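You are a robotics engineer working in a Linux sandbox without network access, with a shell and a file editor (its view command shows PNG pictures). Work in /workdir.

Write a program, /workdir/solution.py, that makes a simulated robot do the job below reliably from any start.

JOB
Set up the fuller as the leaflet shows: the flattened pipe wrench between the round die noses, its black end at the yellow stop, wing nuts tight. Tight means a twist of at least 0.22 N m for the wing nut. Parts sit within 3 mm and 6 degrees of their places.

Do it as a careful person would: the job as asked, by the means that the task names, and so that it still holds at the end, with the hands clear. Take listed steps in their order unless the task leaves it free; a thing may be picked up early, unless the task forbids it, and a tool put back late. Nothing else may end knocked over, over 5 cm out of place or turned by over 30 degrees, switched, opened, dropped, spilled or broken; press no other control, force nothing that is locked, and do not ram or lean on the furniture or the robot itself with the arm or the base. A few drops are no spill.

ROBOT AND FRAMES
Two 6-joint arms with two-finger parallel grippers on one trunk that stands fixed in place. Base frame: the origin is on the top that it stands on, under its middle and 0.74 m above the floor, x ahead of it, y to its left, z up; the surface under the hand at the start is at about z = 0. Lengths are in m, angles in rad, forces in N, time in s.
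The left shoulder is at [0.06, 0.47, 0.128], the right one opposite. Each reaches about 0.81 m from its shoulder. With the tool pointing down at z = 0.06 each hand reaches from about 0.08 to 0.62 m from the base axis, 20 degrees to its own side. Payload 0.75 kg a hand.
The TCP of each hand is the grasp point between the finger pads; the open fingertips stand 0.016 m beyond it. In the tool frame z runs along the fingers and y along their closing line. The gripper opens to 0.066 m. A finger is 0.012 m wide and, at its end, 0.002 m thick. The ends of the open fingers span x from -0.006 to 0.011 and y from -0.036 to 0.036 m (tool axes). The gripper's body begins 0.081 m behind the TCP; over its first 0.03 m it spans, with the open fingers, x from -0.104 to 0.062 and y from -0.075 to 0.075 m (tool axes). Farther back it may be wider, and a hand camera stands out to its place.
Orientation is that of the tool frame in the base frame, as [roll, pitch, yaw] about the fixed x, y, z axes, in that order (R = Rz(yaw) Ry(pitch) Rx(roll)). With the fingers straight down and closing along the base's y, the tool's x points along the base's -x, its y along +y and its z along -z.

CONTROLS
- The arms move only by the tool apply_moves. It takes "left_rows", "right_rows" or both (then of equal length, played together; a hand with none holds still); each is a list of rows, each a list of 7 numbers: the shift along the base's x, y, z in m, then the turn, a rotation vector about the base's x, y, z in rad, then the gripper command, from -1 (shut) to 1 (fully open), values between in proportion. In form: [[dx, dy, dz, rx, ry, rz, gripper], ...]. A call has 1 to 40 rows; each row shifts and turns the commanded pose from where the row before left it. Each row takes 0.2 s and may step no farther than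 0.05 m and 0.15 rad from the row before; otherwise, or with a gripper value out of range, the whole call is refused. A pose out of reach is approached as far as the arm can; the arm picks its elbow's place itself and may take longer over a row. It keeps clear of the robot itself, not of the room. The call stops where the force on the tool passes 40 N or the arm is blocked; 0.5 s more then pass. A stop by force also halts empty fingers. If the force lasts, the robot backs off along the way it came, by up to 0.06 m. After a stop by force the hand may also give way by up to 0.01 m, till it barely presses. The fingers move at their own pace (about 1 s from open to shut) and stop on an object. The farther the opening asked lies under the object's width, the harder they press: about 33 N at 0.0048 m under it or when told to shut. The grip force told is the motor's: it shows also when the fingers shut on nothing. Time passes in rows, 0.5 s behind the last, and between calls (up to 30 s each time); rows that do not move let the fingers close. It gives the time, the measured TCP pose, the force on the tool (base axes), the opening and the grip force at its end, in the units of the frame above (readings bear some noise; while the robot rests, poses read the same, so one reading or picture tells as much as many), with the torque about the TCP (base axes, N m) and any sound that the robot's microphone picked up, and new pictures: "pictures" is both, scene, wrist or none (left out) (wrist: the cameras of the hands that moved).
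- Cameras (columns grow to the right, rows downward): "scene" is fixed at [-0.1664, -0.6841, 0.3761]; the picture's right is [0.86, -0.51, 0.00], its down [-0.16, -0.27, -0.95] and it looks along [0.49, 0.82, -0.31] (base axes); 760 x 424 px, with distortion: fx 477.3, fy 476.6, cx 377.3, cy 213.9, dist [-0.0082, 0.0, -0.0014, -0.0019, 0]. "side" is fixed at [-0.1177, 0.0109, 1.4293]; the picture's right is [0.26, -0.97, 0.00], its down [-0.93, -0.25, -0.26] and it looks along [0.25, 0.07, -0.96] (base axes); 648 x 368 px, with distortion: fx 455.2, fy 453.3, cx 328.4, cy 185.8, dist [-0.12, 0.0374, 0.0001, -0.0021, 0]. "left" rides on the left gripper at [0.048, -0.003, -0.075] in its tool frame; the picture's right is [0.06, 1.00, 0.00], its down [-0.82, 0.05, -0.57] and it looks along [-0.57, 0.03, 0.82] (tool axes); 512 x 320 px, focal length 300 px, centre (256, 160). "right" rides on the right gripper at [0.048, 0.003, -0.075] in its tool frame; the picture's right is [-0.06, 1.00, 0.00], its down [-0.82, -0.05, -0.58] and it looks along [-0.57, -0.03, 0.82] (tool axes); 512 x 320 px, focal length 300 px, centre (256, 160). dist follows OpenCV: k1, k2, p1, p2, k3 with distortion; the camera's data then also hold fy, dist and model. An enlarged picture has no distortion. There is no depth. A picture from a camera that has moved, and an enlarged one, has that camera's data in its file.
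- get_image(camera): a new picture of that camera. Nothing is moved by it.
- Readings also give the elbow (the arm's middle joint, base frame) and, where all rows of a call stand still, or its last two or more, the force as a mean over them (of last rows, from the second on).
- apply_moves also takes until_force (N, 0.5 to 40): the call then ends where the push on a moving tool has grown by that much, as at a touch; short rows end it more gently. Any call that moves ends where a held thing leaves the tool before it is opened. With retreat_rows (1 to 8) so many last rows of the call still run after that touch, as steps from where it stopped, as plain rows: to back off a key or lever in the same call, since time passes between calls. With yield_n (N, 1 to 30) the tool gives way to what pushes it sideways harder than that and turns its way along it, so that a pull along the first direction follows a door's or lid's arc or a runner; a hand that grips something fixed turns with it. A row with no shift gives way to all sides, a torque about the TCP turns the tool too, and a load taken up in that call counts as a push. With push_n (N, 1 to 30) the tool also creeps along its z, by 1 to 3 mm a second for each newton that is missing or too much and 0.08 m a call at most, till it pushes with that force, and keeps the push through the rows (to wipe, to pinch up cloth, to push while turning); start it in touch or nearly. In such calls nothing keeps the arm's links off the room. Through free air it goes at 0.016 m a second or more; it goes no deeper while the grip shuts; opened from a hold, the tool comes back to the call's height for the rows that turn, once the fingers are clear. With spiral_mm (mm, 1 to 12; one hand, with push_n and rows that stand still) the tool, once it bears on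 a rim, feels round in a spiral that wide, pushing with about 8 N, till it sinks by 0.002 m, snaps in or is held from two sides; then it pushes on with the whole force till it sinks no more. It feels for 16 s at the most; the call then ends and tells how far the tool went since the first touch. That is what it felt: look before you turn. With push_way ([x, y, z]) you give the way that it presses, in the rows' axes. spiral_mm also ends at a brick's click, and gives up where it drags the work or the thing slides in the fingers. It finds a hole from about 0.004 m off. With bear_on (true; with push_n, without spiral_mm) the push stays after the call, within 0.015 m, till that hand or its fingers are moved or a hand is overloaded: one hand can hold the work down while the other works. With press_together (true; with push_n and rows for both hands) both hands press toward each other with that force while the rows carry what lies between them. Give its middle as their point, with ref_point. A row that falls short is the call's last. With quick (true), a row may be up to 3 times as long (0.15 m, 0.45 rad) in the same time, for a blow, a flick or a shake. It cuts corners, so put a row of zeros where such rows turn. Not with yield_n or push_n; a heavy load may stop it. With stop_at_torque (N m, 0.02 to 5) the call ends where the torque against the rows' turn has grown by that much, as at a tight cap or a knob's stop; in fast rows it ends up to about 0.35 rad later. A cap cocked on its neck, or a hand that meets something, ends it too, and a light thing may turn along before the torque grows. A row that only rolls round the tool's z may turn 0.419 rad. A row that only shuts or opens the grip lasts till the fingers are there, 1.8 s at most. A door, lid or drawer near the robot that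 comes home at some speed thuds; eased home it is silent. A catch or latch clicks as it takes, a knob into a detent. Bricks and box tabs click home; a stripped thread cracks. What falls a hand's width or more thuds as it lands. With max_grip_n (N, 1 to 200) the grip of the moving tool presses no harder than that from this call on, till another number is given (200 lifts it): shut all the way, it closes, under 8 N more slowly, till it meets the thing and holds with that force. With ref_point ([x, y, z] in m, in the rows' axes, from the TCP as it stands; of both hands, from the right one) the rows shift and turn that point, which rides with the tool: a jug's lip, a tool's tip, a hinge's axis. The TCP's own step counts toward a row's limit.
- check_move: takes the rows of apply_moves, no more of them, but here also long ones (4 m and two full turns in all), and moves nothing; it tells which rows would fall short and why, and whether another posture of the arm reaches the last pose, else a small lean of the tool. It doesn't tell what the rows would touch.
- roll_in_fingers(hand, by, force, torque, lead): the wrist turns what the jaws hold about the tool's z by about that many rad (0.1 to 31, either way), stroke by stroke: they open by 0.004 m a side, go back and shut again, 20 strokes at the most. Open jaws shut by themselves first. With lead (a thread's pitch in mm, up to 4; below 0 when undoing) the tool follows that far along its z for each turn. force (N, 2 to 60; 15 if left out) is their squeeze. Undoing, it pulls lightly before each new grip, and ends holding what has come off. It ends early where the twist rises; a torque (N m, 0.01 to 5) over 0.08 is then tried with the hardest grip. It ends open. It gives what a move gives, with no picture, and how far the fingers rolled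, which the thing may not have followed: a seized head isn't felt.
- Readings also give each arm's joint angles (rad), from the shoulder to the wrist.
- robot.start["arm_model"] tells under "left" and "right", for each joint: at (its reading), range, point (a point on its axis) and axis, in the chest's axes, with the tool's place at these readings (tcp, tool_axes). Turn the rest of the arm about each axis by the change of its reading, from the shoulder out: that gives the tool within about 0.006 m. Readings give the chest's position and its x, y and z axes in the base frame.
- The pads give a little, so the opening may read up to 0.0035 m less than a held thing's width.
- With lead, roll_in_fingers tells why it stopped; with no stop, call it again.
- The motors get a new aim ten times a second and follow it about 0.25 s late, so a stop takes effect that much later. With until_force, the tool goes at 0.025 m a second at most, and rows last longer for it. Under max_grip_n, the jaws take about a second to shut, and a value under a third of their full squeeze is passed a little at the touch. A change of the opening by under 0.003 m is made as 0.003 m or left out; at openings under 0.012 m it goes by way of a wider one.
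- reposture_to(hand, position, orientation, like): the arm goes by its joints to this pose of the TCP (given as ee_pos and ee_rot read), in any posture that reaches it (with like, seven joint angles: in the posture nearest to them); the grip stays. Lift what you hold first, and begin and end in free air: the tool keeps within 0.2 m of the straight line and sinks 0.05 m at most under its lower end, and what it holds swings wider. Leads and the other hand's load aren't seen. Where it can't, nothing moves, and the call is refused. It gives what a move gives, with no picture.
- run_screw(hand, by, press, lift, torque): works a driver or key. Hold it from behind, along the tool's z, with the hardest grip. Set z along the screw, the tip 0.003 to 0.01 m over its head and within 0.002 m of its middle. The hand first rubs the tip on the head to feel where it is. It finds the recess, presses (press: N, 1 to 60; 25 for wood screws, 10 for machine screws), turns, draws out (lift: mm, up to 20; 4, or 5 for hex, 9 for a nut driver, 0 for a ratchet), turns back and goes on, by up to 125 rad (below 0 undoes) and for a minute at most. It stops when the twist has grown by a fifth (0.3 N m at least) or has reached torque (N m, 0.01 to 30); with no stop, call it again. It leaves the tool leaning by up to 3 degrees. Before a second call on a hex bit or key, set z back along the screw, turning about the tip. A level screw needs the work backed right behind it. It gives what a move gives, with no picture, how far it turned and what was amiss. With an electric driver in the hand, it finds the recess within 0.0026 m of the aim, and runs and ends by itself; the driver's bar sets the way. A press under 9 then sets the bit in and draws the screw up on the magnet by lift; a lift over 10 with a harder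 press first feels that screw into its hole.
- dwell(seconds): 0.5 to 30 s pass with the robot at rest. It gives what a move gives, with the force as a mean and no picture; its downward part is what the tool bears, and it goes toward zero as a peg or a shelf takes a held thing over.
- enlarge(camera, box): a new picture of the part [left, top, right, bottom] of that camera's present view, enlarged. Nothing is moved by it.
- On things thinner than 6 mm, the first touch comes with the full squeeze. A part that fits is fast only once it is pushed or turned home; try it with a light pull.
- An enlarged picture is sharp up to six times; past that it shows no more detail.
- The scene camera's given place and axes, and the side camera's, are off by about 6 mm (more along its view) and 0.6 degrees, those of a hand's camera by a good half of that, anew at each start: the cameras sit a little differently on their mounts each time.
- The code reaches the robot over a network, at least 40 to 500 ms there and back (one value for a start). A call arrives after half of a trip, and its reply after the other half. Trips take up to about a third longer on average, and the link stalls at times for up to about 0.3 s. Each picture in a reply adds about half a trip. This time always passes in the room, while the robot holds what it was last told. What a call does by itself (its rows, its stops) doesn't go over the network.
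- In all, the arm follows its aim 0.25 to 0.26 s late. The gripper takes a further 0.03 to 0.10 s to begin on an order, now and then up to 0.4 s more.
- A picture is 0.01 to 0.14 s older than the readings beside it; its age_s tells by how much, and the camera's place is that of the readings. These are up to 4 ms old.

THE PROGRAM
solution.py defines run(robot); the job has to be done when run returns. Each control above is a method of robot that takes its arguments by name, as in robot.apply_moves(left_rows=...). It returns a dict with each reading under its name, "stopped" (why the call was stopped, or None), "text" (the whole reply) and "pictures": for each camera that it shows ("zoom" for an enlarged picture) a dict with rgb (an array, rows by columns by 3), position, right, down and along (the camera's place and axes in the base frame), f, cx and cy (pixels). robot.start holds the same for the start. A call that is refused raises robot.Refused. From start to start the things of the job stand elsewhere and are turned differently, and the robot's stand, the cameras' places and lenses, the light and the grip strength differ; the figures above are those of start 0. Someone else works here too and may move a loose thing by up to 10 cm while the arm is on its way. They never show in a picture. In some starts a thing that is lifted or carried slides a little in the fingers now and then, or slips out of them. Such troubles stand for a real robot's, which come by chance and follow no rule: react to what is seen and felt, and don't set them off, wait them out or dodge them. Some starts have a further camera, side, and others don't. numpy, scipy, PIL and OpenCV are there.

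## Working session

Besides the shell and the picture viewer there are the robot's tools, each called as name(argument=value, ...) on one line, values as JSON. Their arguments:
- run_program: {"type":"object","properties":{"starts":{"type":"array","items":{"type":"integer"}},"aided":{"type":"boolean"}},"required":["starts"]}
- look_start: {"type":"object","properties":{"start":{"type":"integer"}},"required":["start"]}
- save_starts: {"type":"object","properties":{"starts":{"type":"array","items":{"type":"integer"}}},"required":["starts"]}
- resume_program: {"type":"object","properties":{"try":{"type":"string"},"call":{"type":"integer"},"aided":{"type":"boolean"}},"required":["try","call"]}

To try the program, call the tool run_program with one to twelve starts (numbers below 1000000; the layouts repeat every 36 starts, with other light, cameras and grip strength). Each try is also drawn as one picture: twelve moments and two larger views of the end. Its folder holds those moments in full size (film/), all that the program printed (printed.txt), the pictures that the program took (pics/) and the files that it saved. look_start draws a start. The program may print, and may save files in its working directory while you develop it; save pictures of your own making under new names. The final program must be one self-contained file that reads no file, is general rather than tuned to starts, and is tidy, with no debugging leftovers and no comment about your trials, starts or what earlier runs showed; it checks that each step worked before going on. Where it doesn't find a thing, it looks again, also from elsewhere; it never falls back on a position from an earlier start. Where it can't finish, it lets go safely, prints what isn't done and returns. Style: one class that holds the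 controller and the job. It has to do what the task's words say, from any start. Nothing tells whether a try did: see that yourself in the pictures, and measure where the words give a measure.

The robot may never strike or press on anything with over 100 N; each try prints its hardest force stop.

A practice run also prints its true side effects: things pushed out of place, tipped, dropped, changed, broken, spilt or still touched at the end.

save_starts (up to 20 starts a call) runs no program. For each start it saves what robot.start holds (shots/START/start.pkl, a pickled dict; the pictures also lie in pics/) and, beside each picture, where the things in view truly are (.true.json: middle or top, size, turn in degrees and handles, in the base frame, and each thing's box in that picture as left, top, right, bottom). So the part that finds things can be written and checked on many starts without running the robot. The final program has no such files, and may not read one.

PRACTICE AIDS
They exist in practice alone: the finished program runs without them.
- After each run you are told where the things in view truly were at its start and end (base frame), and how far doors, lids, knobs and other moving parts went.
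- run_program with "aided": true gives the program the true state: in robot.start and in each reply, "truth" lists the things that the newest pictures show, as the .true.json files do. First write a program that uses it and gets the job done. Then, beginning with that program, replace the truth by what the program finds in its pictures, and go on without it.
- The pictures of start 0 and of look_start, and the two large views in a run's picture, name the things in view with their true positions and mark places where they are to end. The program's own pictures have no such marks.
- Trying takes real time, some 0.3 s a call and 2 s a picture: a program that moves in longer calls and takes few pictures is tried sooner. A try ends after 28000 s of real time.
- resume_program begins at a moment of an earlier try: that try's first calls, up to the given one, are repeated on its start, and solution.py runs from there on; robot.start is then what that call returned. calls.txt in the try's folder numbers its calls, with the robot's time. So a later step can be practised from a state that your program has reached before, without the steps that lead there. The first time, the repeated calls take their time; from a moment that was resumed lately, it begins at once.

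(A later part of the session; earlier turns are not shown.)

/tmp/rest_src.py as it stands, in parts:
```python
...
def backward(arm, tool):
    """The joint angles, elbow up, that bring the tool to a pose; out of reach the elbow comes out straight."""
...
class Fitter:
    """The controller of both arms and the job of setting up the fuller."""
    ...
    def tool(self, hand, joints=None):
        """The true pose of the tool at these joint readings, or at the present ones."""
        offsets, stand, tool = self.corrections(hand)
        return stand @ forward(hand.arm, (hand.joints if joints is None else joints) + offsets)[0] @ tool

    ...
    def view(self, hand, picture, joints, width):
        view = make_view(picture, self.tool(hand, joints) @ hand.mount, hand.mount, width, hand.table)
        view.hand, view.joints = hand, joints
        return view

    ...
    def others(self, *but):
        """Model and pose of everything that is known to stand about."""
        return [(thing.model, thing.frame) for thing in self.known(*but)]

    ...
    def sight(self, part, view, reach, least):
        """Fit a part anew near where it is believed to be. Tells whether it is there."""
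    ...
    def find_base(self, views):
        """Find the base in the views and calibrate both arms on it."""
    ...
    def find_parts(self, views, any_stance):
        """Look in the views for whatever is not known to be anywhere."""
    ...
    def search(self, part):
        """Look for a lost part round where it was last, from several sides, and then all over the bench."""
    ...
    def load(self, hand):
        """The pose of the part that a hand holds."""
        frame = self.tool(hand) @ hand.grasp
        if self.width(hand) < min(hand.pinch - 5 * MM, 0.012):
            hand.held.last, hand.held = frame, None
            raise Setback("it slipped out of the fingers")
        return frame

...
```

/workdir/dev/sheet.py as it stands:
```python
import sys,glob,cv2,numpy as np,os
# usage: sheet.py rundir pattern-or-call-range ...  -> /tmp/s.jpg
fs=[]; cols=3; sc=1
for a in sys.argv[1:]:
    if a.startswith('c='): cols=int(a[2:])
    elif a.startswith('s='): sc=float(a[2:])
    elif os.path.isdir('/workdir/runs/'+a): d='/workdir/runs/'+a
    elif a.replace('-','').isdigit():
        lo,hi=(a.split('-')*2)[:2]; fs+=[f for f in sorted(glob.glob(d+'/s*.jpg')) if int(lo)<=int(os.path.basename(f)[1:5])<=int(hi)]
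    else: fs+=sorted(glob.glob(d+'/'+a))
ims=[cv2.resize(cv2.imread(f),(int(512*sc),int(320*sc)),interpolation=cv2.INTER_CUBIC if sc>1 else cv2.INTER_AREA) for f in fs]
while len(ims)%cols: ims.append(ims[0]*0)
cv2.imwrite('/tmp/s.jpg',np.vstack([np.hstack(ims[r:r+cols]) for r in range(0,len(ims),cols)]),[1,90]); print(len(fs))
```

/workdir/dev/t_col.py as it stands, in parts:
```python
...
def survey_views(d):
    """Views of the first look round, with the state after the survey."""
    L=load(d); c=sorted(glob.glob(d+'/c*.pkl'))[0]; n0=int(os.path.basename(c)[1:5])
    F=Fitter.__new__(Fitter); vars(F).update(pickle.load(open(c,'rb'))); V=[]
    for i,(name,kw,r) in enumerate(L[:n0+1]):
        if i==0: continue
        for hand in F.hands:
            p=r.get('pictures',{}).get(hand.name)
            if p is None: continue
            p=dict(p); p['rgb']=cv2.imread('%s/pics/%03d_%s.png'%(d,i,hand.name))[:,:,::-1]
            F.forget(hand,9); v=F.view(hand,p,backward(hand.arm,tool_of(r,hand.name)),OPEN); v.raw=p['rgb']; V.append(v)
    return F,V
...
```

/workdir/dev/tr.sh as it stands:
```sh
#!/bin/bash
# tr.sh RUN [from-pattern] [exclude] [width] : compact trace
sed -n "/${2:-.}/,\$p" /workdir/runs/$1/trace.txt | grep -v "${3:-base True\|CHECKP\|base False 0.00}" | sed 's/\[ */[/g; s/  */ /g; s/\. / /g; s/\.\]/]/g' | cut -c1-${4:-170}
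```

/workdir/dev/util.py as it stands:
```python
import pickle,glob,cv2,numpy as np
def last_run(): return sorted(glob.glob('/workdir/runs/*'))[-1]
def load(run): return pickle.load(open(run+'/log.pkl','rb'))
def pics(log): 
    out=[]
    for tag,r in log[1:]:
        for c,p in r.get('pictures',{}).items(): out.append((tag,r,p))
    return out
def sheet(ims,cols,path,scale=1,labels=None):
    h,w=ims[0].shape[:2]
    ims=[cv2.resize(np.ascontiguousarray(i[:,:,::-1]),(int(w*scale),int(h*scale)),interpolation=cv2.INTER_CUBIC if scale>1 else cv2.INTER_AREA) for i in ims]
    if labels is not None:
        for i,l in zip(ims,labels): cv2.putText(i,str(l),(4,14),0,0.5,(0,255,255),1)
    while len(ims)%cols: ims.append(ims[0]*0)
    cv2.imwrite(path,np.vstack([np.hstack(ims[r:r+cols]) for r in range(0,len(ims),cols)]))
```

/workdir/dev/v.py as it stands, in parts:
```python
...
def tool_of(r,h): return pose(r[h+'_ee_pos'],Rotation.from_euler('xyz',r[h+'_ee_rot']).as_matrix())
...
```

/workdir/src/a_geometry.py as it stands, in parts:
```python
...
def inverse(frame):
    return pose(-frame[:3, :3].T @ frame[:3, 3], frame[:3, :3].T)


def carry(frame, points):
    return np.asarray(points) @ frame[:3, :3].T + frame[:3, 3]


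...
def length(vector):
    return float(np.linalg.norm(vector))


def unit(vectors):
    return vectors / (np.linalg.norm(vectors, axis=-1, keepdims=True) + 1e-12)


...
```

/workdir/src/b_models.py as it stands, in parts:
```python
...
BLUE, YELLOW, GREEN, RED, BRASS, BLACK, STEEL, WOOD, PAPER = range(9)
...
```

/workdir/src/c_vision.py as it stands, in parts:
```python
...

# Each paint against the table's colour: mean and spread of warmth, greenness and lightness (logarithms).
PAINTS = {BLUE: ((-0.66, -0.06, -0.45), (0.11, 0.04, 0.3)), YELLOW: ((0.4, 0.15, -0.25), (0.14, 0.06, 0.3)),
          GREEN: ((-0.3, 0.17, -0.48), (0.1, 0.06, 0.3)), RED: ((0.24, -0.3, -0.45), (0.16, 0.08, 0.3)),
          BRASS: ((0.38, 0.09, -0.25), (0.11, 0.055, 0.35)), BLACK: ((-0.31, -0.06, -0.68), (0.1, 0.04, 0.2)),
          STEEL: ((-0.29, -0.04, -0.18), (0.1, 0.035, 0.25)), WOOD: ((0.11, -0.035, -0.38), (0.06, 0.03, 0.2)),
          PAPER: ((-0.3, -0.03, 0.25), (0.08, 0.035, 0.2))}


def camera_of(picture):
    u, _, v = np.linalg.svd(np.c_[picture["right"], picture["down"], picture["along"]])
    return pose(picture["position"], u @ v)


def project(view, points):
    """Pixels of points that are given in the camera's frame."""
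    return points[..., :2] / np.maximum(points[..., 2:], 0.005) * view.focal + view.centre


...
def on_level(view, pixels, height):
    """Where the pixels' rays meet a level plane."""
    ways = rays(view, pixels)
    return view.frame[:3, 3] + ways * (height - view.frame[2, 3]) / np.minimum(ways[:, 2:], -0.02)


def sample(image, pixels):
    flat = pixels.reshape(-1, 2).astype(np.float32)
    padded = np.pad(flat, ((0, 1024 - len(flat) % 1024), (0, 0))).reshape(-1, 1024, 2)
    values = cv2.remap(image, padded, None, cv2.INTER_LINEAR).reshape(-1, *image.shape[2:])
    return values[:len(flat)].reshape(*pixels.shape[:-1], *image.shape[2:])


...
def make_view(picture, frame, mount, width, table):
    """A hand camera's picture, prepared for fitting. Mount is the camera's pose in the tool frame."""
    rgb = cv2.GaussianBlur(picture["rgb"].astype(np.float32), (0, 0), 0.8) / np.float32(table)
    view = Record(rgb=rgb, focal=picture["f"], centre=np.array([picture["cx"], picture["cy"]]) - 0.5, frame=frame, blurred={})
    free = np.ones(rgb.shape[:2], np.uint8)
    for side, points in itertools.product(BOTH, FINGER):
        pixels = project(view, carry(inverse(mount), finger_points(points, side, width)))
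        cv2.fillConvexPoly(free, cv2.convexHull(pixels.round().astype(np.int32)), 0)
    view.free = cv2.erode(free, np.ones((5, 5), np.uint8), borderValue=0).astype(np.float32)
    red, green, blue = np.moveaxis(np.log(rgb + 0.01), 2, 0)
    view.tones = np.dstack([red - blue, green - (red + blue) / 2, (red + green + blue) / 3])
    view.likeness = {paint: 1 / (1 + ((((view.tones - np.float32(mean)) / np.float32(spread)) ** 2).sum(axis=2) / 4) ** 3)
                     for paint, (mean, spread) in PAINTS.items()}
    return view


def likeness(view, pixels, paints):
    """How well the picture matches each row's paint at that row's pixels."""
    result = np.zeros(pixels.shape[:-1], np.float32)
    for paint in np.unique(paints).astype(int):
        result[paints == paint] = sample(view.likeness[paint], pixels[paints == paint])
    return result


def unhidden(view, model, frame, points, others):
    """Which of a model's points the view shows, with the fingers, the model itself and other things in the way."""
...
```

```bash
cd /workdir && python3 - <<'EOF'
s=open('dev/t_col.py').read()
s=s.replace("    for i,(name,kw,r) in enumerate(L[:n0+1]):\n        if i==0: continue\n","    files={h:sorted(glob.glob('%s/pics/*_%s.png'%(d,h)))[1:] for h in('left','right')}\n    for i,(name,kw,r) in enumerate(L[:n0+1]):\n        if i==0: continue\n")
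s=s.replace("cv2.imread('%s/pics/%03d_%s.png'%(d,i,hand.name))","cv2.imread(files[hand.name].pop(0))")
open('dev/t_col.py','w').write(s)
EOF
python3 dev/t_col.py
```

```text
/021_start0 l [140. 118.  87.] fing [46. 45. 43.] [-0.4  -0.05 -0.9 ] blue [-0.74 -0.06 -0.49] brass [ 0.15  0.06 -0.31] paper [-0.37 -0.03  0.08]
/021_start0 r [200. 171. 128.] fing [66. 65. 63.] [-0.39 -0.06 -0.9 ] blue [-0.68 -0.05 -0.46] brass [ 0.28  0.03 -0.53] paper [-0.31 -0.03  0.23]
/021_start1 l [123. 114.  93.] fing [52. 53. 52.] [-0.27 -0.04 -0.72] blue [-0.65 -0.08 -0.31] brass [ 0.24  0.04 -0.27] paper [-0.28 -0.07  0.04]
/021_start1 r [135. 124. 100.] fing [55. 55. 55.] [-0.29 -0.06 -0.75] blue [-0.67 -0.06 -0.33] brass [ 0.34  0.05 -0.41] paper [-0.33 -0.04  0.28]
/021_start2 l [132. 125. 107.] fing [51. 54. 57.] [-0.31 -0.05 -0.78] blue [-0.68 -0.06 -0.32] brass  paper [-0.09 -0.01 -0.16]
/021_start2 r [138. 125. 104.] fing [53. 54. 54.] [-0.29 -0.03 -0.79] blue [-0.68 -0.06 -0.39] brass [ 0.36  0.12 -0.17] paper [-0.34 -0.02  0.19]
021_start20 l [136. 115.  88.] fing [49. 48. 48.] [-0.41 -0.06 -0.81] blue [-0.71 -0.05 -0.4 ] brass [ 0.24  0.02 -0.5 ] paper [-0.26 -0.03  0.22]
021_start20 r [136. 122.  98.] fing [49. 52. 53.] [-0.4  -0.03 -0.81] blue [-0.72 -0.04 -0.44] brass [ 0.29  0.09 -0.35] paper [-0.28 -0.01  0.14]
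021_start25 l [165. 140. 103.] fing [59. 58. 54.] [-0.37 -0.04 -0.83] blue [-0.71 -0.04 -0.36] brass [ 0.22  0.02 -0.49] paper [-0.32 -0.03  0.22]
021_start25 r [158. 137. 104.] fing [55. 54. 52.] [-0.35 -0.06 -0.87] blue [-0.72 -0.05 -0.4 ] brass [ 0.36  0.07 -0.33] paper [-0.34 -0.03  0.15]
021_start29 l [166. 142. 108.] fing [54. 54. 52.] [-0.38 -0.04 -0.91] blue [-0.73 -0.06 -0.35] brass [ 0.25  0.05 -0.38] paper [-0.35 -0.04  0.07]
021_start29 r [193. 166. 124.] fing [61. 59. 57.] [-0.36 -0.07 -0.96] blue [-0.72 -0.08 -0.45] brass [ 0.39  0.06 -0.51] paper [-0.36 -0.05  0.05]
/021_start4 l [174. 158. 126.] fing [60. 61. 61.] [-0.33 -0.06 -0.89] blue [-0.69 -0.06 -0.31] brass [ 0.2   0.04 -0.36] paper [-0.33 -0.04  0.2 ]
/021_start4 r [168. 155. 125.] fing [55. 57. 58.] [-0.34 -0.06 -0.94] blue [-0.71 -0.06 -0.34] brass [ 0.32  0.1  -0.27] paper [-0.29 -0.04  0.08]
/021_start5 l [149. 138. 112.] fing [57. 58. 57.] [-0.28 -0.05 -0.81] blue [-0.72 -0.07 -0.28] brass [ 0.35  0.04 -0.36] paper [-0.29 -0.04  0.35]
/021_start5 r [169. 161. 134.] fing [59. 62. 64.] [-0.31 -0.06 -0.89] blue [-0.7  -0.06 -0.4 ] brass [ 0.37  0.1  -0.29] paper [-0.28 -0.04  0.22]
024_start36 l [147. 126.  95.] fing [57. 55. 53.] [-0.36 -0.06 -0.76] blue [-0.67 -0.06 -0.39] brass [ 0.21  0.05 -0.28] paper [-0.34 -0.02  0.27]
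024_start36 r [171. 150. 114.] fing [63. 63. 61.] [-0.36 -0.05 -0.81] blue [-0.69 -0.06 -0.39] brass [ 0.31  0.08 -0.3 ] paper [-0.3  -0.03  0.22]
024_start37 l [165. 143. 108.] fing [58. 57. 55.] [-0.36 -0.06 -0.86] blue [-0.72 -0.05 -0.39] brass [ 0.28  0.07 -0.32] paper [-0.28 -0.02  0.07]
024_start37 r [166. 146. 113.] fing [58. 58. 57.] [-0.36 -0.05 -0.86] blue [-0.72 -0.06 -0.38] brass [ 0.35  0.08 -0.37] paper [-0.37 -0.04  0.21]
024_start38 l [143. 129. 104.] fing [53. 54. 53.] [-0.31 -0.04 -0.82] blue [-0.69 -0.06 -0.28] brass [ 0.36  0.04 -0.5 ] paper [-0.16 -0.03 -0.14]
024_start38 r [175. 155. 121.] fing [62. 62. 59.] [-0.31 -0.04 -0.87] blue [-0.71 -0.06 -0.45] brass [ 0.35  0.12 -0.17] paper [-0.36 -0.03  0.11]
024_start40 l [156. 131.  96.] fing [56. 54. 52.] [-0.4  -0.07 -0.82] blue [-0.69 -0.06 -0.38] brass [ 0.19  0.06 -0.34] paper [-0.35 -0.03  0.09]
024_start40 r [175. 143. 102.] fing [58. 55. 51.] [-0.4  -0.06 -0.89] blue [-0.71 -0.05 -0.44] brass [ 0.25  0.07 -0.27] paper [-0.27 -0.04  0.12]
024_start41 l [142. 122.  91.] fing [56. 54. 53.] [-0.38 -0.08 -0.74] blue [-0.72 -0.06 -0.38] brass [ 0.28  0.04 -0.49] paper [-0.36 -0.03  0.16]
024_start41 r [153. 131.  96.] fing [57. 55. 52.] [-0.37 -0.07 -0.8 ] blue [-0.68 -0.06 -0.34] brass [ 0.31  0.07 -0.29] paper [-0.26 -0.02  0.26]
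024_start42 l [140. 117.  86.] fing [52. 50. 47.] [-0.38 -0.05 -0.79] blue [-0.72 -0.05 -0.34] brass [ 0.19  0.04 -0.55] paper [-0.3  -0.03  0.23]
024_start42 r [162. 138. 105.] fing [60. 59. 57.] [-0.37 -0.05 -0.8 ] blue [-0.69 -0.05 -0.38] brass [ 0.3   0.11 -0.16] paper [-0.26 -0.03  0.24]
024_start44 l [139. 117.  87.] fing [50. 48. 46.] [-0.38 -0.06 -0.83] blue [-0.7  -0.06 -0.38] brass [ 0.29  0.05 -0.36] paper [-0.33 -0.03  0.17]
024_start44 r [211. 185. 141.] fing [68. 68. 66.] [-0.36 -0.05 -0.94] blue [-0.71 -0.06 -0.47] brass [ 0.31  0.07 -0.4 ] paper [-0.31 -0.03 -0.01]
024_start45 l [162. 143. 111.] fing [61. 61. 59.] [-0.34 -0.05 -0.8 ] blue [-0.69 -0.06 -0.29] brass [ 0.22  0.05 -0.37] paper [-0.32 -0.03  0.17]
024_start45 r [169. 147. 117.] fing [59. 58. 58.] [-0.34 -0.05 -0.87] blue [-0.7  -0.06 -0.39] brass [ 0.3   0.05 -0.42] paper [-0.32 -0.03  0.12]
024_start46 l [135. 116.  90.] fing [52. 51. 51.] [-0.38 -0.06 -0.76] blue [-0.69 -0.06 -0.33] brass [ 0.19  0.02 -0.28] paper [-0.25 -0.03  0.25]
024_start46 r [171. 151. 119.] fing [66. 67. 68.] [-0.38 -0.06 -0.75] blue [-0.67 -0.05 -0.35] brass [ 0.31  0.04 -0.33] paper [-0.27 -0.03  0.25]
024_start48 l [139. 127. 100.] fing [54. 56. 56.] [-0.36 -0.06 -0.76] blue [-0.64 -0.04 -0.33] brass  paper [-0.34 -0.02  0.21]
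024_start48 r [143. 119.  89.] fing [54. 52. 50.] [-0.39 -0.05 -0.77] blue [-0.69 -0.05 -0.35] brass [ 0.3   0.05 -0.44] paper [-0.31 -0.03  0.3 ]
024_start56 l [165. 149. 120.] fing [60. 61. 62.] [-0.34 -0.06 -0.83] blue [-0.66 -0.07 -0.4 ] brass [ 0.31  0.03 -0.5 ] paper [-0.26 -0.03  0.2 ]
024_start56 r [140. 123.  98.] fing [54. 53. 52.] [-0.31 -0.05 -0.79] blue [-0.68 -0.06 -0.39] brass [ 0.33  0.09 -0.25] paper [-0.29 -0.03  0.06]
024_start61 l [183. 160. 129.] fing [66. 65. 64.] [-0.31 -0.04 -0.85] blue [-0.69 -0.06 -0.38] brass [ 0.25  0.07 -0.26] paper [-0.31 -0.03  0.23]
024_start61 r [162. 150. 125.] fing [54. 57. 59.] [-0.33 -0.05 -0.91] blue [-0.7  -0.05 -0.4 ] brass [ 0.41  0.11 -0.34] paper [-0.32 -0.03  0.2 ]
```

```bash
cd /workdir && cat >> dev/v.py <<'EOF'
def pic_at(d,n,h=None):
    """The picture of call n of a run, and its reply."""
    d=d if d.startswith('/') else '/workdir/runs/'+d
    L=load(d); r=L[n][2]; h=h or [c for c in r['pictures']][0]
    k=sum(h in x[2].get('pictures',{}) for x in L[:n]); p=dict(r['pictures'][h])
    p['rgb']=cv2.imread(sorted(glob.glob('%s/pics/*_%s.png'%(d,h)))[k])[:,:,::-1]
    return h,p,r
def state_at(d,n):
    d=d if d.startswith('/') else '/workdir/runs/'+d
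    c=[c for c in sorted(glob.glob(d+'/c*.pkl')) if int(c[-8:-4])<=n][-1]
    F=Fitter.__new__(Fitter); vars(F).update(pickle.load(open(c,'rb'))); return F
def view_at(d,n,F=None):
    F=F or state_at(d,n); h,p,r=pic_at(d,n); hand=[x for x in F.hands if x.name==h][0]; F.now=r
    hand.joints=backward(hand.arm,tool_of(r,h)); v=F.view(hand,p,hand.joints,r[h+'_width']); v.raw=p['rgb']; return F,v
EOF
cat > /tmp/a.py <<'EOF'
exec(open('/workdir/dev/v.py').read())
np.set_printoptions(linewidth=220,suppress=True,precision=2)
F,v=view_at('024_start42',445)
print(v.hand.table)
for name,(x,y) in dict(wingtop=(252,42),hubtop=(232,105),hubtop2=(280,112),wing2=(260,150),hubside=(268,72),table=(330,150),tablefar=(250,280),shadow=(295,75),fing=(60,300)).items():
    print(name,v.raw[y-1:y+2,x-1:x+2].mean((0,1)),v.tones[y,x],v.likeness[BRASS][y,x])
cv2.imwrite('/tmp/s.jpg',np.hstack([v.raw[:,:,::-1],np.dstack([v.likeness[BRASS]*255]*3)]))
EOF
python3 /tmp/a.py
```

```text
[162. 138. 105.]
wingtop [123.11 105.78  62.33] [ 0.24  0.13 -0.34] 0.87209475
hubtop [117.11  95.89  58.44] [ 0.26  0.09 -0.41] 0.9550851
hubtop2 [104.11  87.22  56.78] [ 0.17  0.07 -0.49] 0.44799396
wing2 [93.   74.22 50.67] [ 0.17  0.02 -0.62] 0.21155426
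hubside [81.   71.56 47.89] [ 0.1   0.08 -0.71] 0.09719966
table [106.11  96.    78.89] [-0.14 -0.01 -0.34] 0.003952553
tablefar [125.89 112.11  90.56] [-0.1  -0.01 -0.19] 0.005711079
shadow [65.22 63.33 58.  ] [-0.31 -0.03 -0.74] 0.0006620674
fing [55.44 55.33 54.22] [-0.4  -0.05 -0.86] 0.00030299395[ WARN:0@0.302] global loadsave.cpp:1063 imwrite_ Unsupported depth image for selected encoder is fallbacked to CV_8U.
```

View /tmp/s.jpg

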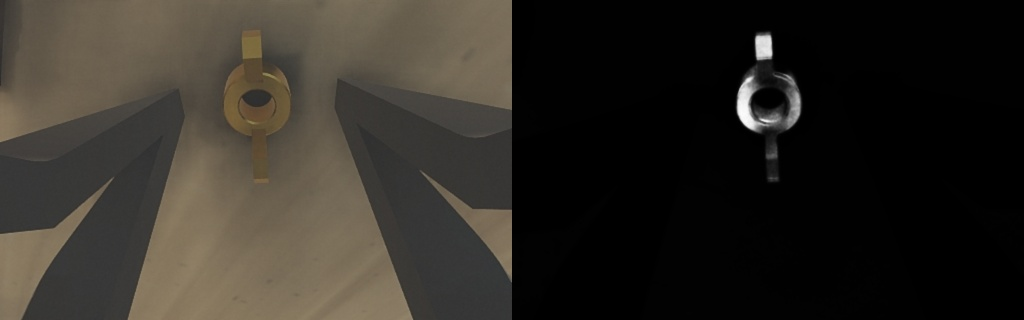

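```bash
cd /workdir && cat > /tmp/a.py <<'EOF'
exec(open('/workdir/dev/v.py').read())
import re,os
np.set_printoptions(linewidth=220,suppress=True,precision=2)
# close-up samples: the last sight before each grip, model refitted
S={}
for d in sorted(glob.glob('/workdir/runs/024_*')):
    lines=open(d+'/trace.txt').read().splitlines()
    for i,l in enumerate(lines):
        m=re.match(r'(\d+) \d+s   sight (.*) p',l)
        if not m or not re.search(r' grip |SETBACK',lines[min(i+1,len(lines)-1)]): continue
        n=int(m[1]); F,v=view_at(d,n); kind=F.kinds[m[2]]
        T=F.tool(v.hand); parts=[p for p in F.parts if p.name==m[2] and p.frame is not None]
        if not parts: continue
        p=min(parts,key=lambda p:length(p.frame[:3,3]-T[:3,3])); F.snap=lambda *a:None
        if not F.sight(p,v,40,0.12): continue
        mo=p.model; to_eye=unit(carry(inverse(p.frame),v.frame[:3,3])-mo.faces[:,:3]); f=mo.faces[(to_eye*mo.faces[:,3:6]).sum(1)>0.3]
        f=f[unhidden(v,mo,p.frame,f[:,:3],F.others(p))]
        if not len(f): continue
        t=sample(v.tones,project(v,carry(inverse(v.frame)@p.frame,f[:,:3])))
        for paint in np.unique(f[:,6]):
            x=t[f[:,6]==paint]; S.setdefault(int(paint),[]).append(x[np.random.choice(len(x),100)])
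pickle.dump(S,open('/tmp/S.pkl','wb'))
for k,x in S.items():
    x=np.vstack(x); print(k,len(x),'now',PAINTS[k])
    for lo,hi in((-1,-.7),(-.7,-.55),(-.55,-.4),(-.4,-.25),(-.25,-.1),(-.1,.5)):
        y=x[(x[:,2]>lo)&(x[:,2]<hi)]
        if len(y)>15: print('   ',lo,hi,len(y),np.median(y,0),1.48*np.median(abs(y-np.median(y,0)),0))
EOF
time python3 /tmp/a.py
```

```text
5 3800 now ((-0.31, -0.06, -0.68), (0.1, 0.04, 0.2))
    -1 -0.7 2336 [-0.33 -0.06 -0.83] [0.08 0.01 0.08]
    -0.7 -0.55 998 [-0.37 -0.06 -0.64] [0.08 0.01 0.05]
    -0.55 -0.4 307 [-0.42 -0.06 -0.49] [0.08 0.01 0.03]
    -0.4 -0.25 113 [-0.41 -0.06 -0.35] [0.03 0.01 0.03]
2 1500 now ((-0.3, 0.17, -0.48), (0.1, 0.06, 0.3))
    -1 -0.7 445 [-0.34  0.08 -0.79] [0.07 0.04 0.06]
    -0.7 -0.55 641 [-0.37  0.12 -0.62] [0.04 0.05 0.05]
    -0.55 -0.4 338 [-0.39  0.14 -0.49] [0.02 0.03 0.05]
    -0.4 -0.25 75 [-0.38  0.17 -0.34] [0.02 0.02 0.05]
3 1300 now ((0.24, -0.3, -0.45), (0.16, 0.08, 0.3))
    -1 -0.7 199 [-0.07 -0.2  -0.79] [0.07 0.04 0.07]
    -0.7 -0.55 477 [ 0.04 -0.26 -0.6 ] [0.07 0.03 0.04]
    -0.55 -0.4 449 [ 0.12 -0.28 -0.49] [0.06 0.03 0.05]
    -0.4 -0.25 127 [ 0.15 -0.29 -0.35] [0.07 0.02 0.05]
    -0.25 -0.1 43 [ 0.19 -0.31 -0.21] [0.03 0.01 0.03]
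6 2800 now ((-0.29, -0.04, -0.18), (0.1, 0.035, 0.25))
    -1 -0.7 18 [-0.27 -0.04 -0.72] [0.07 0.01 0.01]
    -0.7 -0.55 134 [-0.2  -0.03 -0.6 ] [0.05 0.01 0.05]
    -0.55 -0.4 832 [-0.2  -0.03 -0.45] [0.08 0.01 0.04]
    -0.4 -0.25 954 [-0.23 -0.03 -0.33] [0.1  0.01 0.04]
    -0.25 -0.1 530 [-0.35 -0.04 -0.19] [0.05 0.01 0.04]
    -0.1 0.5 332 [-0.35 -0.04  0.03] [0.04 0.01 0.09]
0 1200 now ((-0.66, -0.06, -0.45), (0.11, 0.04, 0.3))
    -1 -0.7 506 [-0.47 -0.06 -0.83] [0.09 0.01 0.1 ]
    -0.7 -0.55 319 [-0.65 -0.07 -0.62] [0.06 0.01 0.06]
    -0.55 -0.4 244 [-0.7  -0.07 -0.48] [0.06 0.01 0.06]
    -0.4 -0.25 71 [-0.72 -0.06 -0.35] [0.03 0.01 0.04]
4 3800 now ((0.38, 0.09, -0.25), (0.11, 0.055, 0.35))
    -1 -0.7 325 [ 0.19  0.01 -0.74] [0.1  0.05 0.04]
    -0.7 -0.55 1081 [ 0.21  0.03 -0.62] [0.1  0.03 0.05]
    -0.55 -0.4 1465 [ 0.26  0.06 -0.48] [0.07 0.04 0.05]
    -0.4 -0.25 551 [ 0.31  0.1  -0.35] [0.09 0.03 0.05]
    -0.25 -0.1 229 [ 0.39  0.13 -0.16] [0.08 0.02 0.05]
    -0.1 0.5 147 [ 0.46  0.16 -0.04] [0.05 0.03 0.07]
real	0m26.599s
user	0m24.819s
sys	0m0.614s
```

```bash
cd /workdir && cp -r src /tmp/src_bak3 && cat > dev/t_find2.py <<'EOF'
__name__='x'; exec(open('/workdir/dev/t_col.py').read())
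np.set_printoptions(linewidth=220,suppress=True,precision=2)
for d in sorted(glob.glob('/workdir/runs/'+sys.argv[1]))[int(sys.argv[2])::int(sys.argv[3])]:
    G,V=survey_views(d); L=load(d); st=dict(L[0][2]); t0=time.time()
    F=Fitter(Record(start=st)); out=[]
    for a,b in zip(F.hands,G.hands): a.mount,a.table=b.mount,b.table
    for v in V: v.hand=F.hands[v.hand.name=='right']
    F.trace=lambda *a:out.append('%s %s'%(a[0][:5],[x[0] for x in a[1]] if isinstance(a[1],list) else round(a[1],2))); F.snap=lambda *a:None
    V=V[:12]
    ok=F.find_base(V); F.find_parts(V,False)
    err=[('%s %.0f'%(p.name,min(length(p.frame[:3,3]-q.frame[:3,3]) for q in G.parts if q.name==p.name and q.frame is not None)*1e3)) if p.frame is not None else p.name+' NONE' for p in F.parts]
    print(d[-11:],'%.0fs'%(time.time()-t0),ok,' '.join(out),[e for e in err if 'NONE' in e or float(e.split()[-1])>4],flush=True)
EOF
(python3 dev/t_find2.py '02[14]_*' 0 2 > /tmp/f0.txt & python3 dev/t_find2.py '02[14]_*' 1 2 > /tmp/f1.txt; wait); sort /tmp/f0.txt /tmp/f1.txt | tee /tmp/old.txt
```

```text
/021_start0 15s True rack 0.49 guide [0.56] wrenc [0.45] stock [0.39] wing  [0.5, 0.46] sleev [0.39, 0.39, 0.11] []
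/021_start1 13s True rack 0.48 guide [0.47, 0.07] wrenc [0.39] stock [0.41] wing  [0.55, 0.54] sleev [0.45, 0.35, 0.17] []
/021_start2 11s True rack 0.47 guide [0.57, 0.2, 0.08] wrenc [0.64] stock [0.48] wing  [0.63, 0.56] sleev [0.55, 0.4, 0.18] []
/021_start4 9s True rack 0.5 guide [0.57, 0.17, 0.14] wrenc [0.46] stock [0.54] wing  [0.57, 0.53] sleev [0.59, 0.51, 0.09] []
/021_start5 10s True rack 0.44 guide [0.6, 0.19, 0.07] wrenc [0.59] stock [0.47] wing  [0.57, 0.52] sleev [0.49, 0.48, 0.16] []
021_start20 12s True rack 0.53 guide [0.58, 0.22, 0.05] wrenc [0.54] stock [0.48] wing  [0.57, 0.5] sleev [0.56, 0.49, 0.23] []
021_start25 13s True rack 0.47 guide [0.65, 0.05, 0.03] wrenc [0.52] stock [0.48] wing  [0.56, 0.54] sleev [0.5, 0.46, 0.22] []
021_start29 16s True rack 0.48 guide [0.53, 0.16, 0.07] wrenc [0.53] stock [0.33] wing  [0.51, 0.49] sleev [0.4, 0.27, 0.18] ['sleeve NONE']
024_start36 12s True rack 0.46 guide [0.55] wrenc [0.47] stock [0.39] wing  [0.49, 0.46] sleev [0.42, 0.41, 0.09] []
024_start37 12s True rack 0.44 guide [0.53, 0.09] wrenc [0.44] stock [0.45] wing  [0.48, 0.47] sleev [0.39, 0.37, 0.1] []
024_start38 14s True rack 0.47 guide [0.51, 0.19, 0.09] wrenc [0.65] stock [0.5] wing  [0.63, 0.5] sleev [0.56, 0.45, 0.26] []
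024_start40 10s True rack 0.5 guide [0.57, 0.14, 0.06] wrenc [0.45] stock [0.46] wing  [0.58, 0.51] sleev [0.59, 0.53, 0.15] []
024_start41 15s True rack 0.45 guide [0.61, 0.18, 0.11] wrenc [0.56] stock [0.45] wing  [0.51, 0.5] sleev [0.51, 0.5, 0.15] []
024_start42 11s True rack 0.49 guide [0.58, 0.22] wrenc [0.55] stock [0.43] wing  [0.57, 0.56] sleev [0.57, 0.44, 0.18] []
024_start44 12s True rack 0.5 guide [0.53] wrenc [0.49] stock [0.39] wing  [0.46, 0.41] sleev [0.39, 0.28, 0.11] ['sleeve NONE']
024_start45 10s True rack 0.43 guide [0.51] wrenc [0.57] stock [0.46] wing  [0.56, 0.5] sleev [0.48, 0.37, 0.11] []
024_start46 13s True rack 0.45 guide [0.47, 0.16] wrenc [0.54] stock [0.35] wing  [0.49, 0.43] sleev [0.54, 0.53, 0.14] []
024_start48 11s True rack 0.45 guide [0.56, 0.33, 0.07] wrenc [0.5] stock [0.45] wing  [0.55, 0.49] sleev [0.55, 0.46, 0.21] []
024_start56 12s True rack 0.51 guide [0.58, 0.13] wrenc [0.55] stock [0.52] wing  [0.59, 0.56] sleev [0.53, 0.5, 0.25] []
024_start61 13s True rack 0.47 guide [0.6, 0.04] wrenc [0.5] stock [0.42] wing  [0.52, 0.49] sleev [0.5, 0.42, 0.16] []
```

```bash
cd /workdir && python3 - <<'EOF'
s=open('src/c_vision.py').read()
old=s[s.index("# Each paint against"):s.index("def camera_of")]
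new='''# Each paint against the table's colour: mean and spread of warmth, greenness and lightness (logarithms).
PAINTS = {BLUE: ((-0.68, -0.06, -0.47), (0.11, 0.04, 0.3)), YELLOW: ((0.4, 0.15, -0.25), (0.14, 0.06, 0.3)),
          GREEN: ((-0.32, 0.16, -0.5), (0.1, 0.06, 0.3)), RED: ((0.18, -0.29, -0.47), (0.15, 0.08, 0.3)),
          BRASS: ((0.32, 0.08, -0.36), (0.11, 0.055, 0.35)), BLACK: ((-0.32, -0.06, -0.68), (0.1, 0.04, 0.2)),
          STEEL: ((-0.29, -0.04, -0.2), (0.1, 0.035, 0.25)), WOOD: ((0.11, -0.035, -0.38), (0.06, 0.03, 0.2)),
          PAPER: ((-0.3, -0.03, 0.25), (0.08, 0.035, 0.2))}
# The warmth and greenness that all paints fade to in the shade.
HAZE = (-0.35, -0.05)


'''
s=s.replace(old,new)
old=s[s.index("    view.tones = np.dstack"):s.index("    return view\n")]
new='''    hues, lightness, view.likeness = (red - blue, green - (red + blue) / 2), (red + green + blue) / 3, {}
    for paint, (mean, spread) in PAINTS.items():
        lighter = lightness - mean[2]
        misses = [(hue - own - 0.7 * (own - haze) * lighter) / sigma for hue, own, haze, sigma in zip(hues, mean, HAZE, spread)]
        view.likeness[paint] = 1 / (1 + (sum(miss ** 2 for miss in misses + [lighter / spread[2]]) / 4) ** 3)
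'''
s=s.replace(old,new)
open('src/c_vision.py','w').write(s)
EOF
grep -n "tones" src/*.py; (python3 dev/t_find2.py '02[14]_*' 0 2 > /tmp/f0.txt & python3 dev/t_find2.py '02[14]_*' 1 2 > /tmp/f1.txt; wait); sort /tmp/f0.txt /tmp/f1.txt
```

```text
/021_start0 15s True rack 0.49 guide [0.58, 0.04, 0.04] wrenc [0.48] stock [0.46] wing  [0.48, 0.4] sleev [0.37, 0.37, 0.11] []
/021_start1 11s True rack 0.47 guide [0.44] wrenc [0.4, 0.22] stock [0.42] wing  [0.49, 0.46] sleev [0.43, 0.32, 0.18] []
/021_start2 11s True rack 0.46 guide [0.56, 0.2, 0.07] wrenc [0.63] stock [0.49] wing  [0.54, 0.44] sleev [0.51, 0.38, 0.19] []
/021_start4 11s True rack 0.49 guide [0.61, 0.16, 0.09] wrenc [0.46] stock [0.54] wing  [0.48, 0.39] sleev [0.58, 0.48, 0.1] []
/021_start5 10s True rack 0.44 guide [0.6, 0.19, 0.08] wrenc [0.59] stock [0.49] wing  [0.5, 0.46] sleev [0.48, 0.47, 0.16] []
021_start20 16s True rack 0.5 guide [0.59, 0.07, 0.05] wrenc [0.56] stock [0.51] wing  [0.53, 0.53] sleev [0.54, 0.45, 0.24] []
021_start25 11s True rack 0.46 guide [0.65] wrenc [0.53] stock [0.55] wing  [0.48, 0.44] sleev [0.47, 0.46, 0.2] []
021_start29 14s True rack 0.48 guide [0.54, 0.16, 0.07] wrenc [0.53] stock [0.39] wing  [0.42, 0.42] sleev [0.35, 0.24, 0.15] ['sleeve NONE']
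024_start36 11s True rack 0.44 guide [0.56] wrenc [0.52] stock [0.44] wing  [0.45, 0.4] sleev [0.4, 0.39, 0.09] []
024_start37 11s True rack 0.42 guide [0.54, 0.08] wrenc [0.45] stock [0.47] wing  [0.43, 0.43] sleev [0.36, 0.33, 0.1] []
024_start38 13s True rack 0.47 guide [0.52, 0.2, 0.09] wrenc [0.65] stock [0.51] wing  [0.49, 0.33] sleev [0.53, 0.43, 0.26] []
024_start40 14s True rack 0.47 guide [0.59, 0.15, 0.05] wrenc [0.48] stock [0.48] wing  [0.49, 0.47] sleev [0.58, 0.52, 0.16] []
024_start41 14s True rack 0.44 guide [0.61, 0.18, 0.1] wrenc [0.56] stock [0.49] wing  [0.48, 0.46] sleev [0.5, 0.49, 0.16] []
024_start42 13s True rack 0.46 guide [0.6, 0.23] wrenc [0.57] stock [0.48] wing  [0.56, 0.5] sleev [0.56, 0.41, 0.18] []
024_start44 14s True rack 0.49 guide [0.43] wrenc [0.5] stock [0.42] wing  [0.42, 0.36] sleev [0.37, 0.25, 0.11] ['sleeve NONE', 'guide 5']
024_start45 10s True rack 0.45 guide [0.5] wrenc [0.6] stock [0.49] wing  [0.5, 0.48] sleev [0.47, 0.35, 0.1] []
024_start46 16s True rack 0.41 guide [0.48, 0.15, 0.04] wrenc [0.56] stock [0.41] wing  [0.46, 0.45] sleev [0.52, 0.49, 0.17] []
024_start48 15s True rack 0.42 guide [0.57, 0.34, 0.06] wrenc [0.52] stock [0.5] wing  [0.54, 0.42] sleev [0.53, 0.42, 0.21] []
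024_start56 11s True rack 0.49 guide [0.59, 0.08] wrenc [0.58] stock [0.53] wing  [0.53, 0.52] sleev [0.52, 0.46, 0.25] []
024_start61 12s True rack 0.46 guide [0.6] wrenc [0.5] stock [0.44] wing  [0.43, 0.42] sleev [0.47, 0.43, 0.15] []
```

```bash
cd /workdir && python3 - <<'EOF'
s=open('src/c_vision.py').read()
s=s.replace("0.7 * (own - haze) * lighter)","0.7 * (own - haze) * np.minimum(lighter, 0))")
s=s.replace("BRASS: ((0.32, 0.08, -0.36), (0.11, 0.055, 0.35))","BRASS: ((0.34, 0.085, -0.3), (0.11, 0.055, 0.35))")
s=s.replace("STEEL: ((-0.29, -0.04, -0.2)","STEEL: ((-0.29, -0.04, -0.18)").replace("BLACK: ((-0.32,","BLACK: ((-0.31,")
open('src/c_vision.py','w').write(s)
EOF
(python3 dev/t_find2.py '02[14]_*' 0 2 > /tmp/f0.txt & python3 dev/t_find2.py '02[14]_*' 1 2 > /tmp/f1.txt; wait); sort /tmp/f0.txt /tmp/f1.txt
cat > /tmp/a.py <<'EOF'
exec(open('/workdir/dev/v.py').read())
for n in (263,282,302,315,333,440,442,445,455,469):
    F,v=view_at('024_start42',n); T=F.tool(v.hand)
    p=min([p for p in F.parts if p.name=='wing nut' and p.frame is not None],key=lambda p:length(p.frame[:3,3]-T[:3,3])); F.snap=lambda v,l,m,f,o,s,g:print(n,l,round(s,2))
    F.sight(p,v,30,0.1)
EOF
python3 /tmp/a.py
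```

```text
/021_start0 14s True rack 0.49 guide [0.58, 0.04, 0.04] wrenc [0.48] stock [0.46] wing  [0.48, 0.44] sleev [0.37, 0.36, 0.14] []
/021_start1 12s True rack 0.48 guide [0.48, 0.06] wrenc [0.39] stock [0.43] wing  [0.51, 0.5] sleev [0.45, 0.33, 0.17] []
/021_start2 13s True rack 0.47 guide [0.58, 0.21, 0.08] wrenc [0.64] stock [0.49] wing  [0.54, 0.54] sleev [0.53, 0.39, 0.17] []
/021_start4 12s True rack 0.49 guide [0.61, 0.16, 0.09] wrenc [0.46] stock [0.54] wing  [0.48, 0.42] sleev [0.58, 0.49, 0.09] []
/021_start5 14s True rack 0.44 guide [0.6, 0.19, 0.07] wrenc [0.58] stock [0.49] wing  [0.51, 0.46] sleev [0.48, 0.48, 0.15] []
021_start20 18s True rack 0.54 guide [0.59, 0.07, 0.05] wrenc [0.56] stock [0.51] wing  [0.6, 0.56] sleev [0.55, 0.49, 0.23] []
021_start25 15s True rack 0.49 guide [0.65] wrenc [0.53] stock [0.55] wing  [0.51, 0.48] sleev [0.48, 0.45, 0.22] []
021_start29 16s True rack 0.49 guide [0.55, 0.16, 0.07] wrenc [0.52] stock [0.4] wing  [0.43, 0.42] sleev [0.38, 0.26, 0.18] ['sleeve NONE']
024_start36 10s True rack 0.47 guide [0.57] wrenc [0.52] stock [0.44] wing  [0.51, 0.51] sleev [0.4, 0.39, 0.1] []
024_start37 12s True rack 0.44 guide [0.55, 0.08] wrenc [0.44] stock [0.47] wing  [0.43, 0.43] sleev [0.38, 0.34, 0.1] []
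024_start38 14s True rack 0.48 guide [0.53, 0.2, 0.09] wrenc [0.63] stock [0.51] wing  [0.53, 0.45] sleev [0.55, 0.43, 0.26] []
024_start40 12s True rack 0.5 guide [0.59, 0.15, 0.06] wrenc [0.48] stock [0.48] wing  [0.56, 0.52] sleev [0.58, 0.51, 0.16] []
024_start41 13s True rack 0.45 guide [0.61, 0.18, 0.11] wrenc [0.56] stock [0.5] wing  [0.52, 0.5] sleev [0.5, 0.5, 0.14] []
024_start42 11s True rack 0.5 guide [0.6, 0.23] wrenc [0.57] stock [0.48] wing  [0.59, 0.54] sleev [0.56, 0.42, 0.15] []
024_start44 19s True rack 0.51 guide [0.43, 0.09] wrenc [0.5] stock [0.42] wing  [0.42, 0.42] sleev [0.36, 0.27, 0.11] ['sleeve NONE', 'guide 5']
024_start45 16s True rack 0.46 guide [0.52] wrenc [0.59] stock [0.49] wing  [0.51, 0.49] sleev [0.46, 0.35, 0.11] []
024_start46 19s True rack 0.46 guide [0.49, 0.18, 0.04] wrenc [0.56] stock [0.42] wing  [0.52, 0.49] sleev [0.52, 0.52, 0.13] []
024_start48 15s True rack 0.46 guide [0.57, 0.34, 0.05] wrenc [0.52] stock [0.51] wing  [0.58, 0.43] sleev [0.53, 0.46, 0.22] []
024_start56 12s True rack 0.51 guide [0.6, 0.08] wrenc [0.57] stock [0.54] wing  [0.57, 0.56] sleev [0.52, 0.5, 0.25] []
024_start61 14s True rack 0.47 guide [0.6, 0.03] wrenc [0.51] stock [0.44] wing  [0.44, 0.38] sleev [0.48, 0.43, 0.16] []
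263 sight wing nut p0.87 0.5
282 sight wing nut p0.72 0.38
302 sight wing nut p0.83 0.44
315 sight wing nut p0.87 0.53
333 sight wing nut p0.75 0.41
440 sight wing nut p0.93 0.61
442 sight wing nut p0.89 0.53
445 sight wing nut p0.88 0.46
455 sight wing nut p0.90 0.53
469 sight wing nut p0.90 0.51
```

```bash
cd /workdir && dev/tr.sh 024_start46 "LEG short" "base False 0.00\|CHECKP" 150 | head -90
```

```text
32 51s LEG short die right 1.73 True 44.00 20.00
35 75s sight short die p0.98 0.68 [2.3 0.8 0.6 -0.2 0.4 4.2]
39 79s sight short die p0.99 0.56 [-0.3 0.2 0.2 0 -0.3 -3.2]
42 82s sight short die p0.98 0.58 [-0.6 0.1 0.2 0.4 -0.3 4.5]
43 84s grip short die [-0.1 -0.9 1.5 3 0 2.4] 43.30 44.00
45 86s held short die 0.37 0.50 SLID 0.50 [-1.1 -0.1 0.4 1.1 -49.6 -0.5]
48 92s held short die 0.22 0.51 SLID 0.51 [1.9 0.1 3.2 -1.9 50 1.4]
48 92s base False 0.31 [0 0 0 0 0 0]
48 92s hover [-2.9 0.2 25.8 -5.7 51.6 3.2]
51 95s held short die 0.48 0.55 0.48 [-0.4 0 0.3 1 -5.8 -1.5]
51 95s base False 0.28 [0 0 0 0 0 0]
51 95s hover [0.5 -0.1 22.5 -0 -11.9 5.1]
55 100s lower [-0.3 0.4 15.4 2.1 -9 4.6] [1.2 5 9.3]
56 116s spiral [0.8 5.1 15.1 -6.2 -17.8 -11.9]
56 116s RETRY
58 119s held short die 0.42 0.46 0.42 [-0 -0.1 -0.1 1 -0.3 1 ]
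58 119s base False 0.28 [0 0 0 0 0 0]
58 119s hover [-15.1 9 15.5 -12.1 -1.9 0.9]
63 124s held short die 0.45 0.46 0.45 [0 0.1 -0 -1 -0.4 -0.9]
63 124s base False 0.30 [0 0 0 0 0 0]
63 124s hover [-1.4 0.9 23.2 2.6 -2.7 3.3]
66 127s lower [1.1 0.8 15 9.1 -6 -0.1] [-0.3 2.7 5.8]
67 128s lower [1.6 0.8 15 9.1 -8.1 -3.1] [1.1 4 8.6]
68 145s spiral [3.8 5.6 15.2 8.4 -15 3.1]
68 145s RETRY
70 147s held short die 0.42 0.46 0.42 [-0.1 0 0.1 0.2 -1 -0.7]
70 147s base False 0.28 [0 0 0 0 0 0]
70 147s hover [-10.9 9 18.6 0.4 -0.5 21.6]
75 152s held short die 0.42 0.53 SLID 0.53 [-0.3 -0.2 0.5 3.4 -44.9 -3.1]
75 152s base False 0.29 [0 0 0 0 0 0]
75 152s hover [0.2 -1.7 21.4 -10.5 -46.1 0.8]
78 156s lower [-0.3 1.8 14.5 7.8 -2.8 2.6] [3.6 11.6 10.6]
79 172s spiral [1.4 1.5 14.6 9.9 -11.3 -14.7]
79 172s RETRY
81 174s held short die 0.43 0.43 0.43 [-0 0.2 0 -2.4 -0.3 0.8]
81 174s base False 0.29 [0 0 0 0 0 0]
81 174s hover [-14.2 5.4 17 5.8 0.8 0.2]
86 179s held short die 0.50 0.50 0.50 [0 -0 0 0.6 -0.4 -0.4]
86 179s base False 0.29 [0 0 0 0 0 0]
86 179s hover [0.5 -0.7 18.4 -2.7 0.2 -1.9]
89 183s lower [0.8 1.7 14.1 9.7 -16.5 7.6] [2 11.1 10.2]
90 200s spiral [2.3 1.8 14.4 10.8 -24 -12.1]
90 200s RETRY
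91 201s SETBACK it does not go in
94 210s held short die 0.66 0.67 0.66 [0.1 -0.1 -0.5 1.8 5.7 -1.1]
98 214s lower [1 0.1 -0.9 5.1 -3.7 -3.1] [0.6 -0.5 1.1]
104 219s LEG short die right 6.09 False 14.00 10.00
107 226s sight short die p0.97 0.53 [-1.3 -0.5 0.2 -1.9 -0.1 14 ]
110 229s sight short die p0.98 0.51 [-0.1 1 -1.1 -1.7 1.8 -6.2]
113 232s sight short die p0.98 0.60 [-0 0.5 0.1 -0.1 5.6 -5.5]
114 234s grip short die [-0.4 -0.3 -0.3 8.8 -0.6 -9 ] 13.40 14.00
116 236s held short die 0.76 0.78 0.76 [0.6 0.1 0.1 -5.4 2.7 5.9]
116 236s tight route 1.77
119 245s held short die 0.77 0.80 0.77 [0.1 0 0 -2.5 1.5 0.1]
119 245s base True 0.46 [-3.2 -0.1 -1.2 -1.3 6.1 -8.5]
121 247s lower [0.4 0.9 -0.8 -0 0.7 -2.7] [0.5 -1 9.1]
128 257s LEG short die left 1.45 True 44.00 20.00
131 264s sight short die p0.94 0.62 [-2 0.3 -1.2 -0.1 3.7 -6.3]
134 268s sight short die p0.97 0.62 [-0.2 0.2 -0.2 -3 2.9 -0.9]
139 272s sight short die p0.98 0.65 [-0.1 0.3 0.5 -0.9 2.3 1.7]
141 275s grip short die [-0.1 -0.4 0.4 4.1 0.3 -1.3] 43.30 44.00
143 278s held short die 0.81 0.92 SLID 0.92 [-1 0.2 -1.7 -2.7 -47.8 2.3]
146 287s held short die 0.74 0.75 0.74 [0.2 0 -0.2 -1 2.5 0.1]
146 287s base True 0.43 [2.2 -0.1 1 3.4 -3.6 -5.5]
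146 287s hover [-0 -0.8 38.6 13.4 7.6 0.9]
148 290s held short die 0.60 0.61 0.60 [0 -0 -0.1 0.7 2.6 -0.6]
148 290s base False 0.32 [0 0 0 0 0 0]
148 290s hover [0.6 -0.3 23.1 0 1.5 0 ]
153 295s lower [0.9 -1 11.5 0 -5.7 1.7] [-0.6 2.5 6.7]
154 296s lower [1.6 -0.5 10.8 -5.6 -7.3 7.2] [-2.6 1.6 12.5]
155 299s stopped stopped in row 5 (left hand): it sank and bears again, or is held from two sides; the commanded pose is now the measured one
155 299s spiral [1.1 0 0.1 -5.3 -7.7 7.4]
156 300s lower [1.3 -0 0.1 -3.7 -6.1 -2 ] [-5.6 11.2 7.8]
156 300s seated [1.3 -0 0.1 -3.7 -6.1 -2 ]
160 304s base True 0.34 [0.3 0.2 0.3 0.4 -0.9 -0.5]
160 304s SITS short die 0.47 0.51 off 0.8 0.47 [0.1 -0 0.8 0.8 2.6 -0 ]
162 304s LEG stock rest left 0.74 True 42.00 20.00
165 308s sight stock rest p0.77 0.47 [0.8 3.1 0.2 -0.2 -2 -8.1]
167 311s sight stock rest p0.74 0.45 [-0.1 0.4 0.1 0.3 -0.6 -0 ]
169 313s sight stock rest p0.73 0.38 [-0 -0.2 0.1 -1.4 -2.8 0.3]
170 315s grip stock rest [0.6 0.6 0 -1.1 0.1 -3.5] 41.80 42.00
172 318s held stock rest 0.46 0.47 0.46 [-0.3 0 -0.5 1.5 -1.2 -0.3]
175 322s held stock rest 0.40 0.41 0.40 [0.2 -0 0 0.9 1.7 0.3]
175 322s base True 0.48 [-0.2 0.4 0 2.1 -0.1 0.4]
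175 322s hover [0.5 -0.2 34.6 2.1 1.3 5 ]
177 324s held stock rest 0.41 0.41 0.41 [-0 -0 -0 0.5 -1 -0.2]
177 324s base True 0.43 [0.2 -0.1 -0.2 -0.2 0 -0.3]
177 324s hover [0 -0.2 22 -3.2 -0 4.6]
179 326s lower [-0.3 -0.3 10.2 -3.3 -2.7 -2.1] [1.6 -0.6 10.3]
180 328s lower [-0 0.4 0.6 2.1 4.6 3 ] [1.2 -1.1 0.4]
```

```bash
cd /workdir && python3 dev/sheet.py 024_start46 42-58 146-148 c=4 s=0.9
```

```text
13
```

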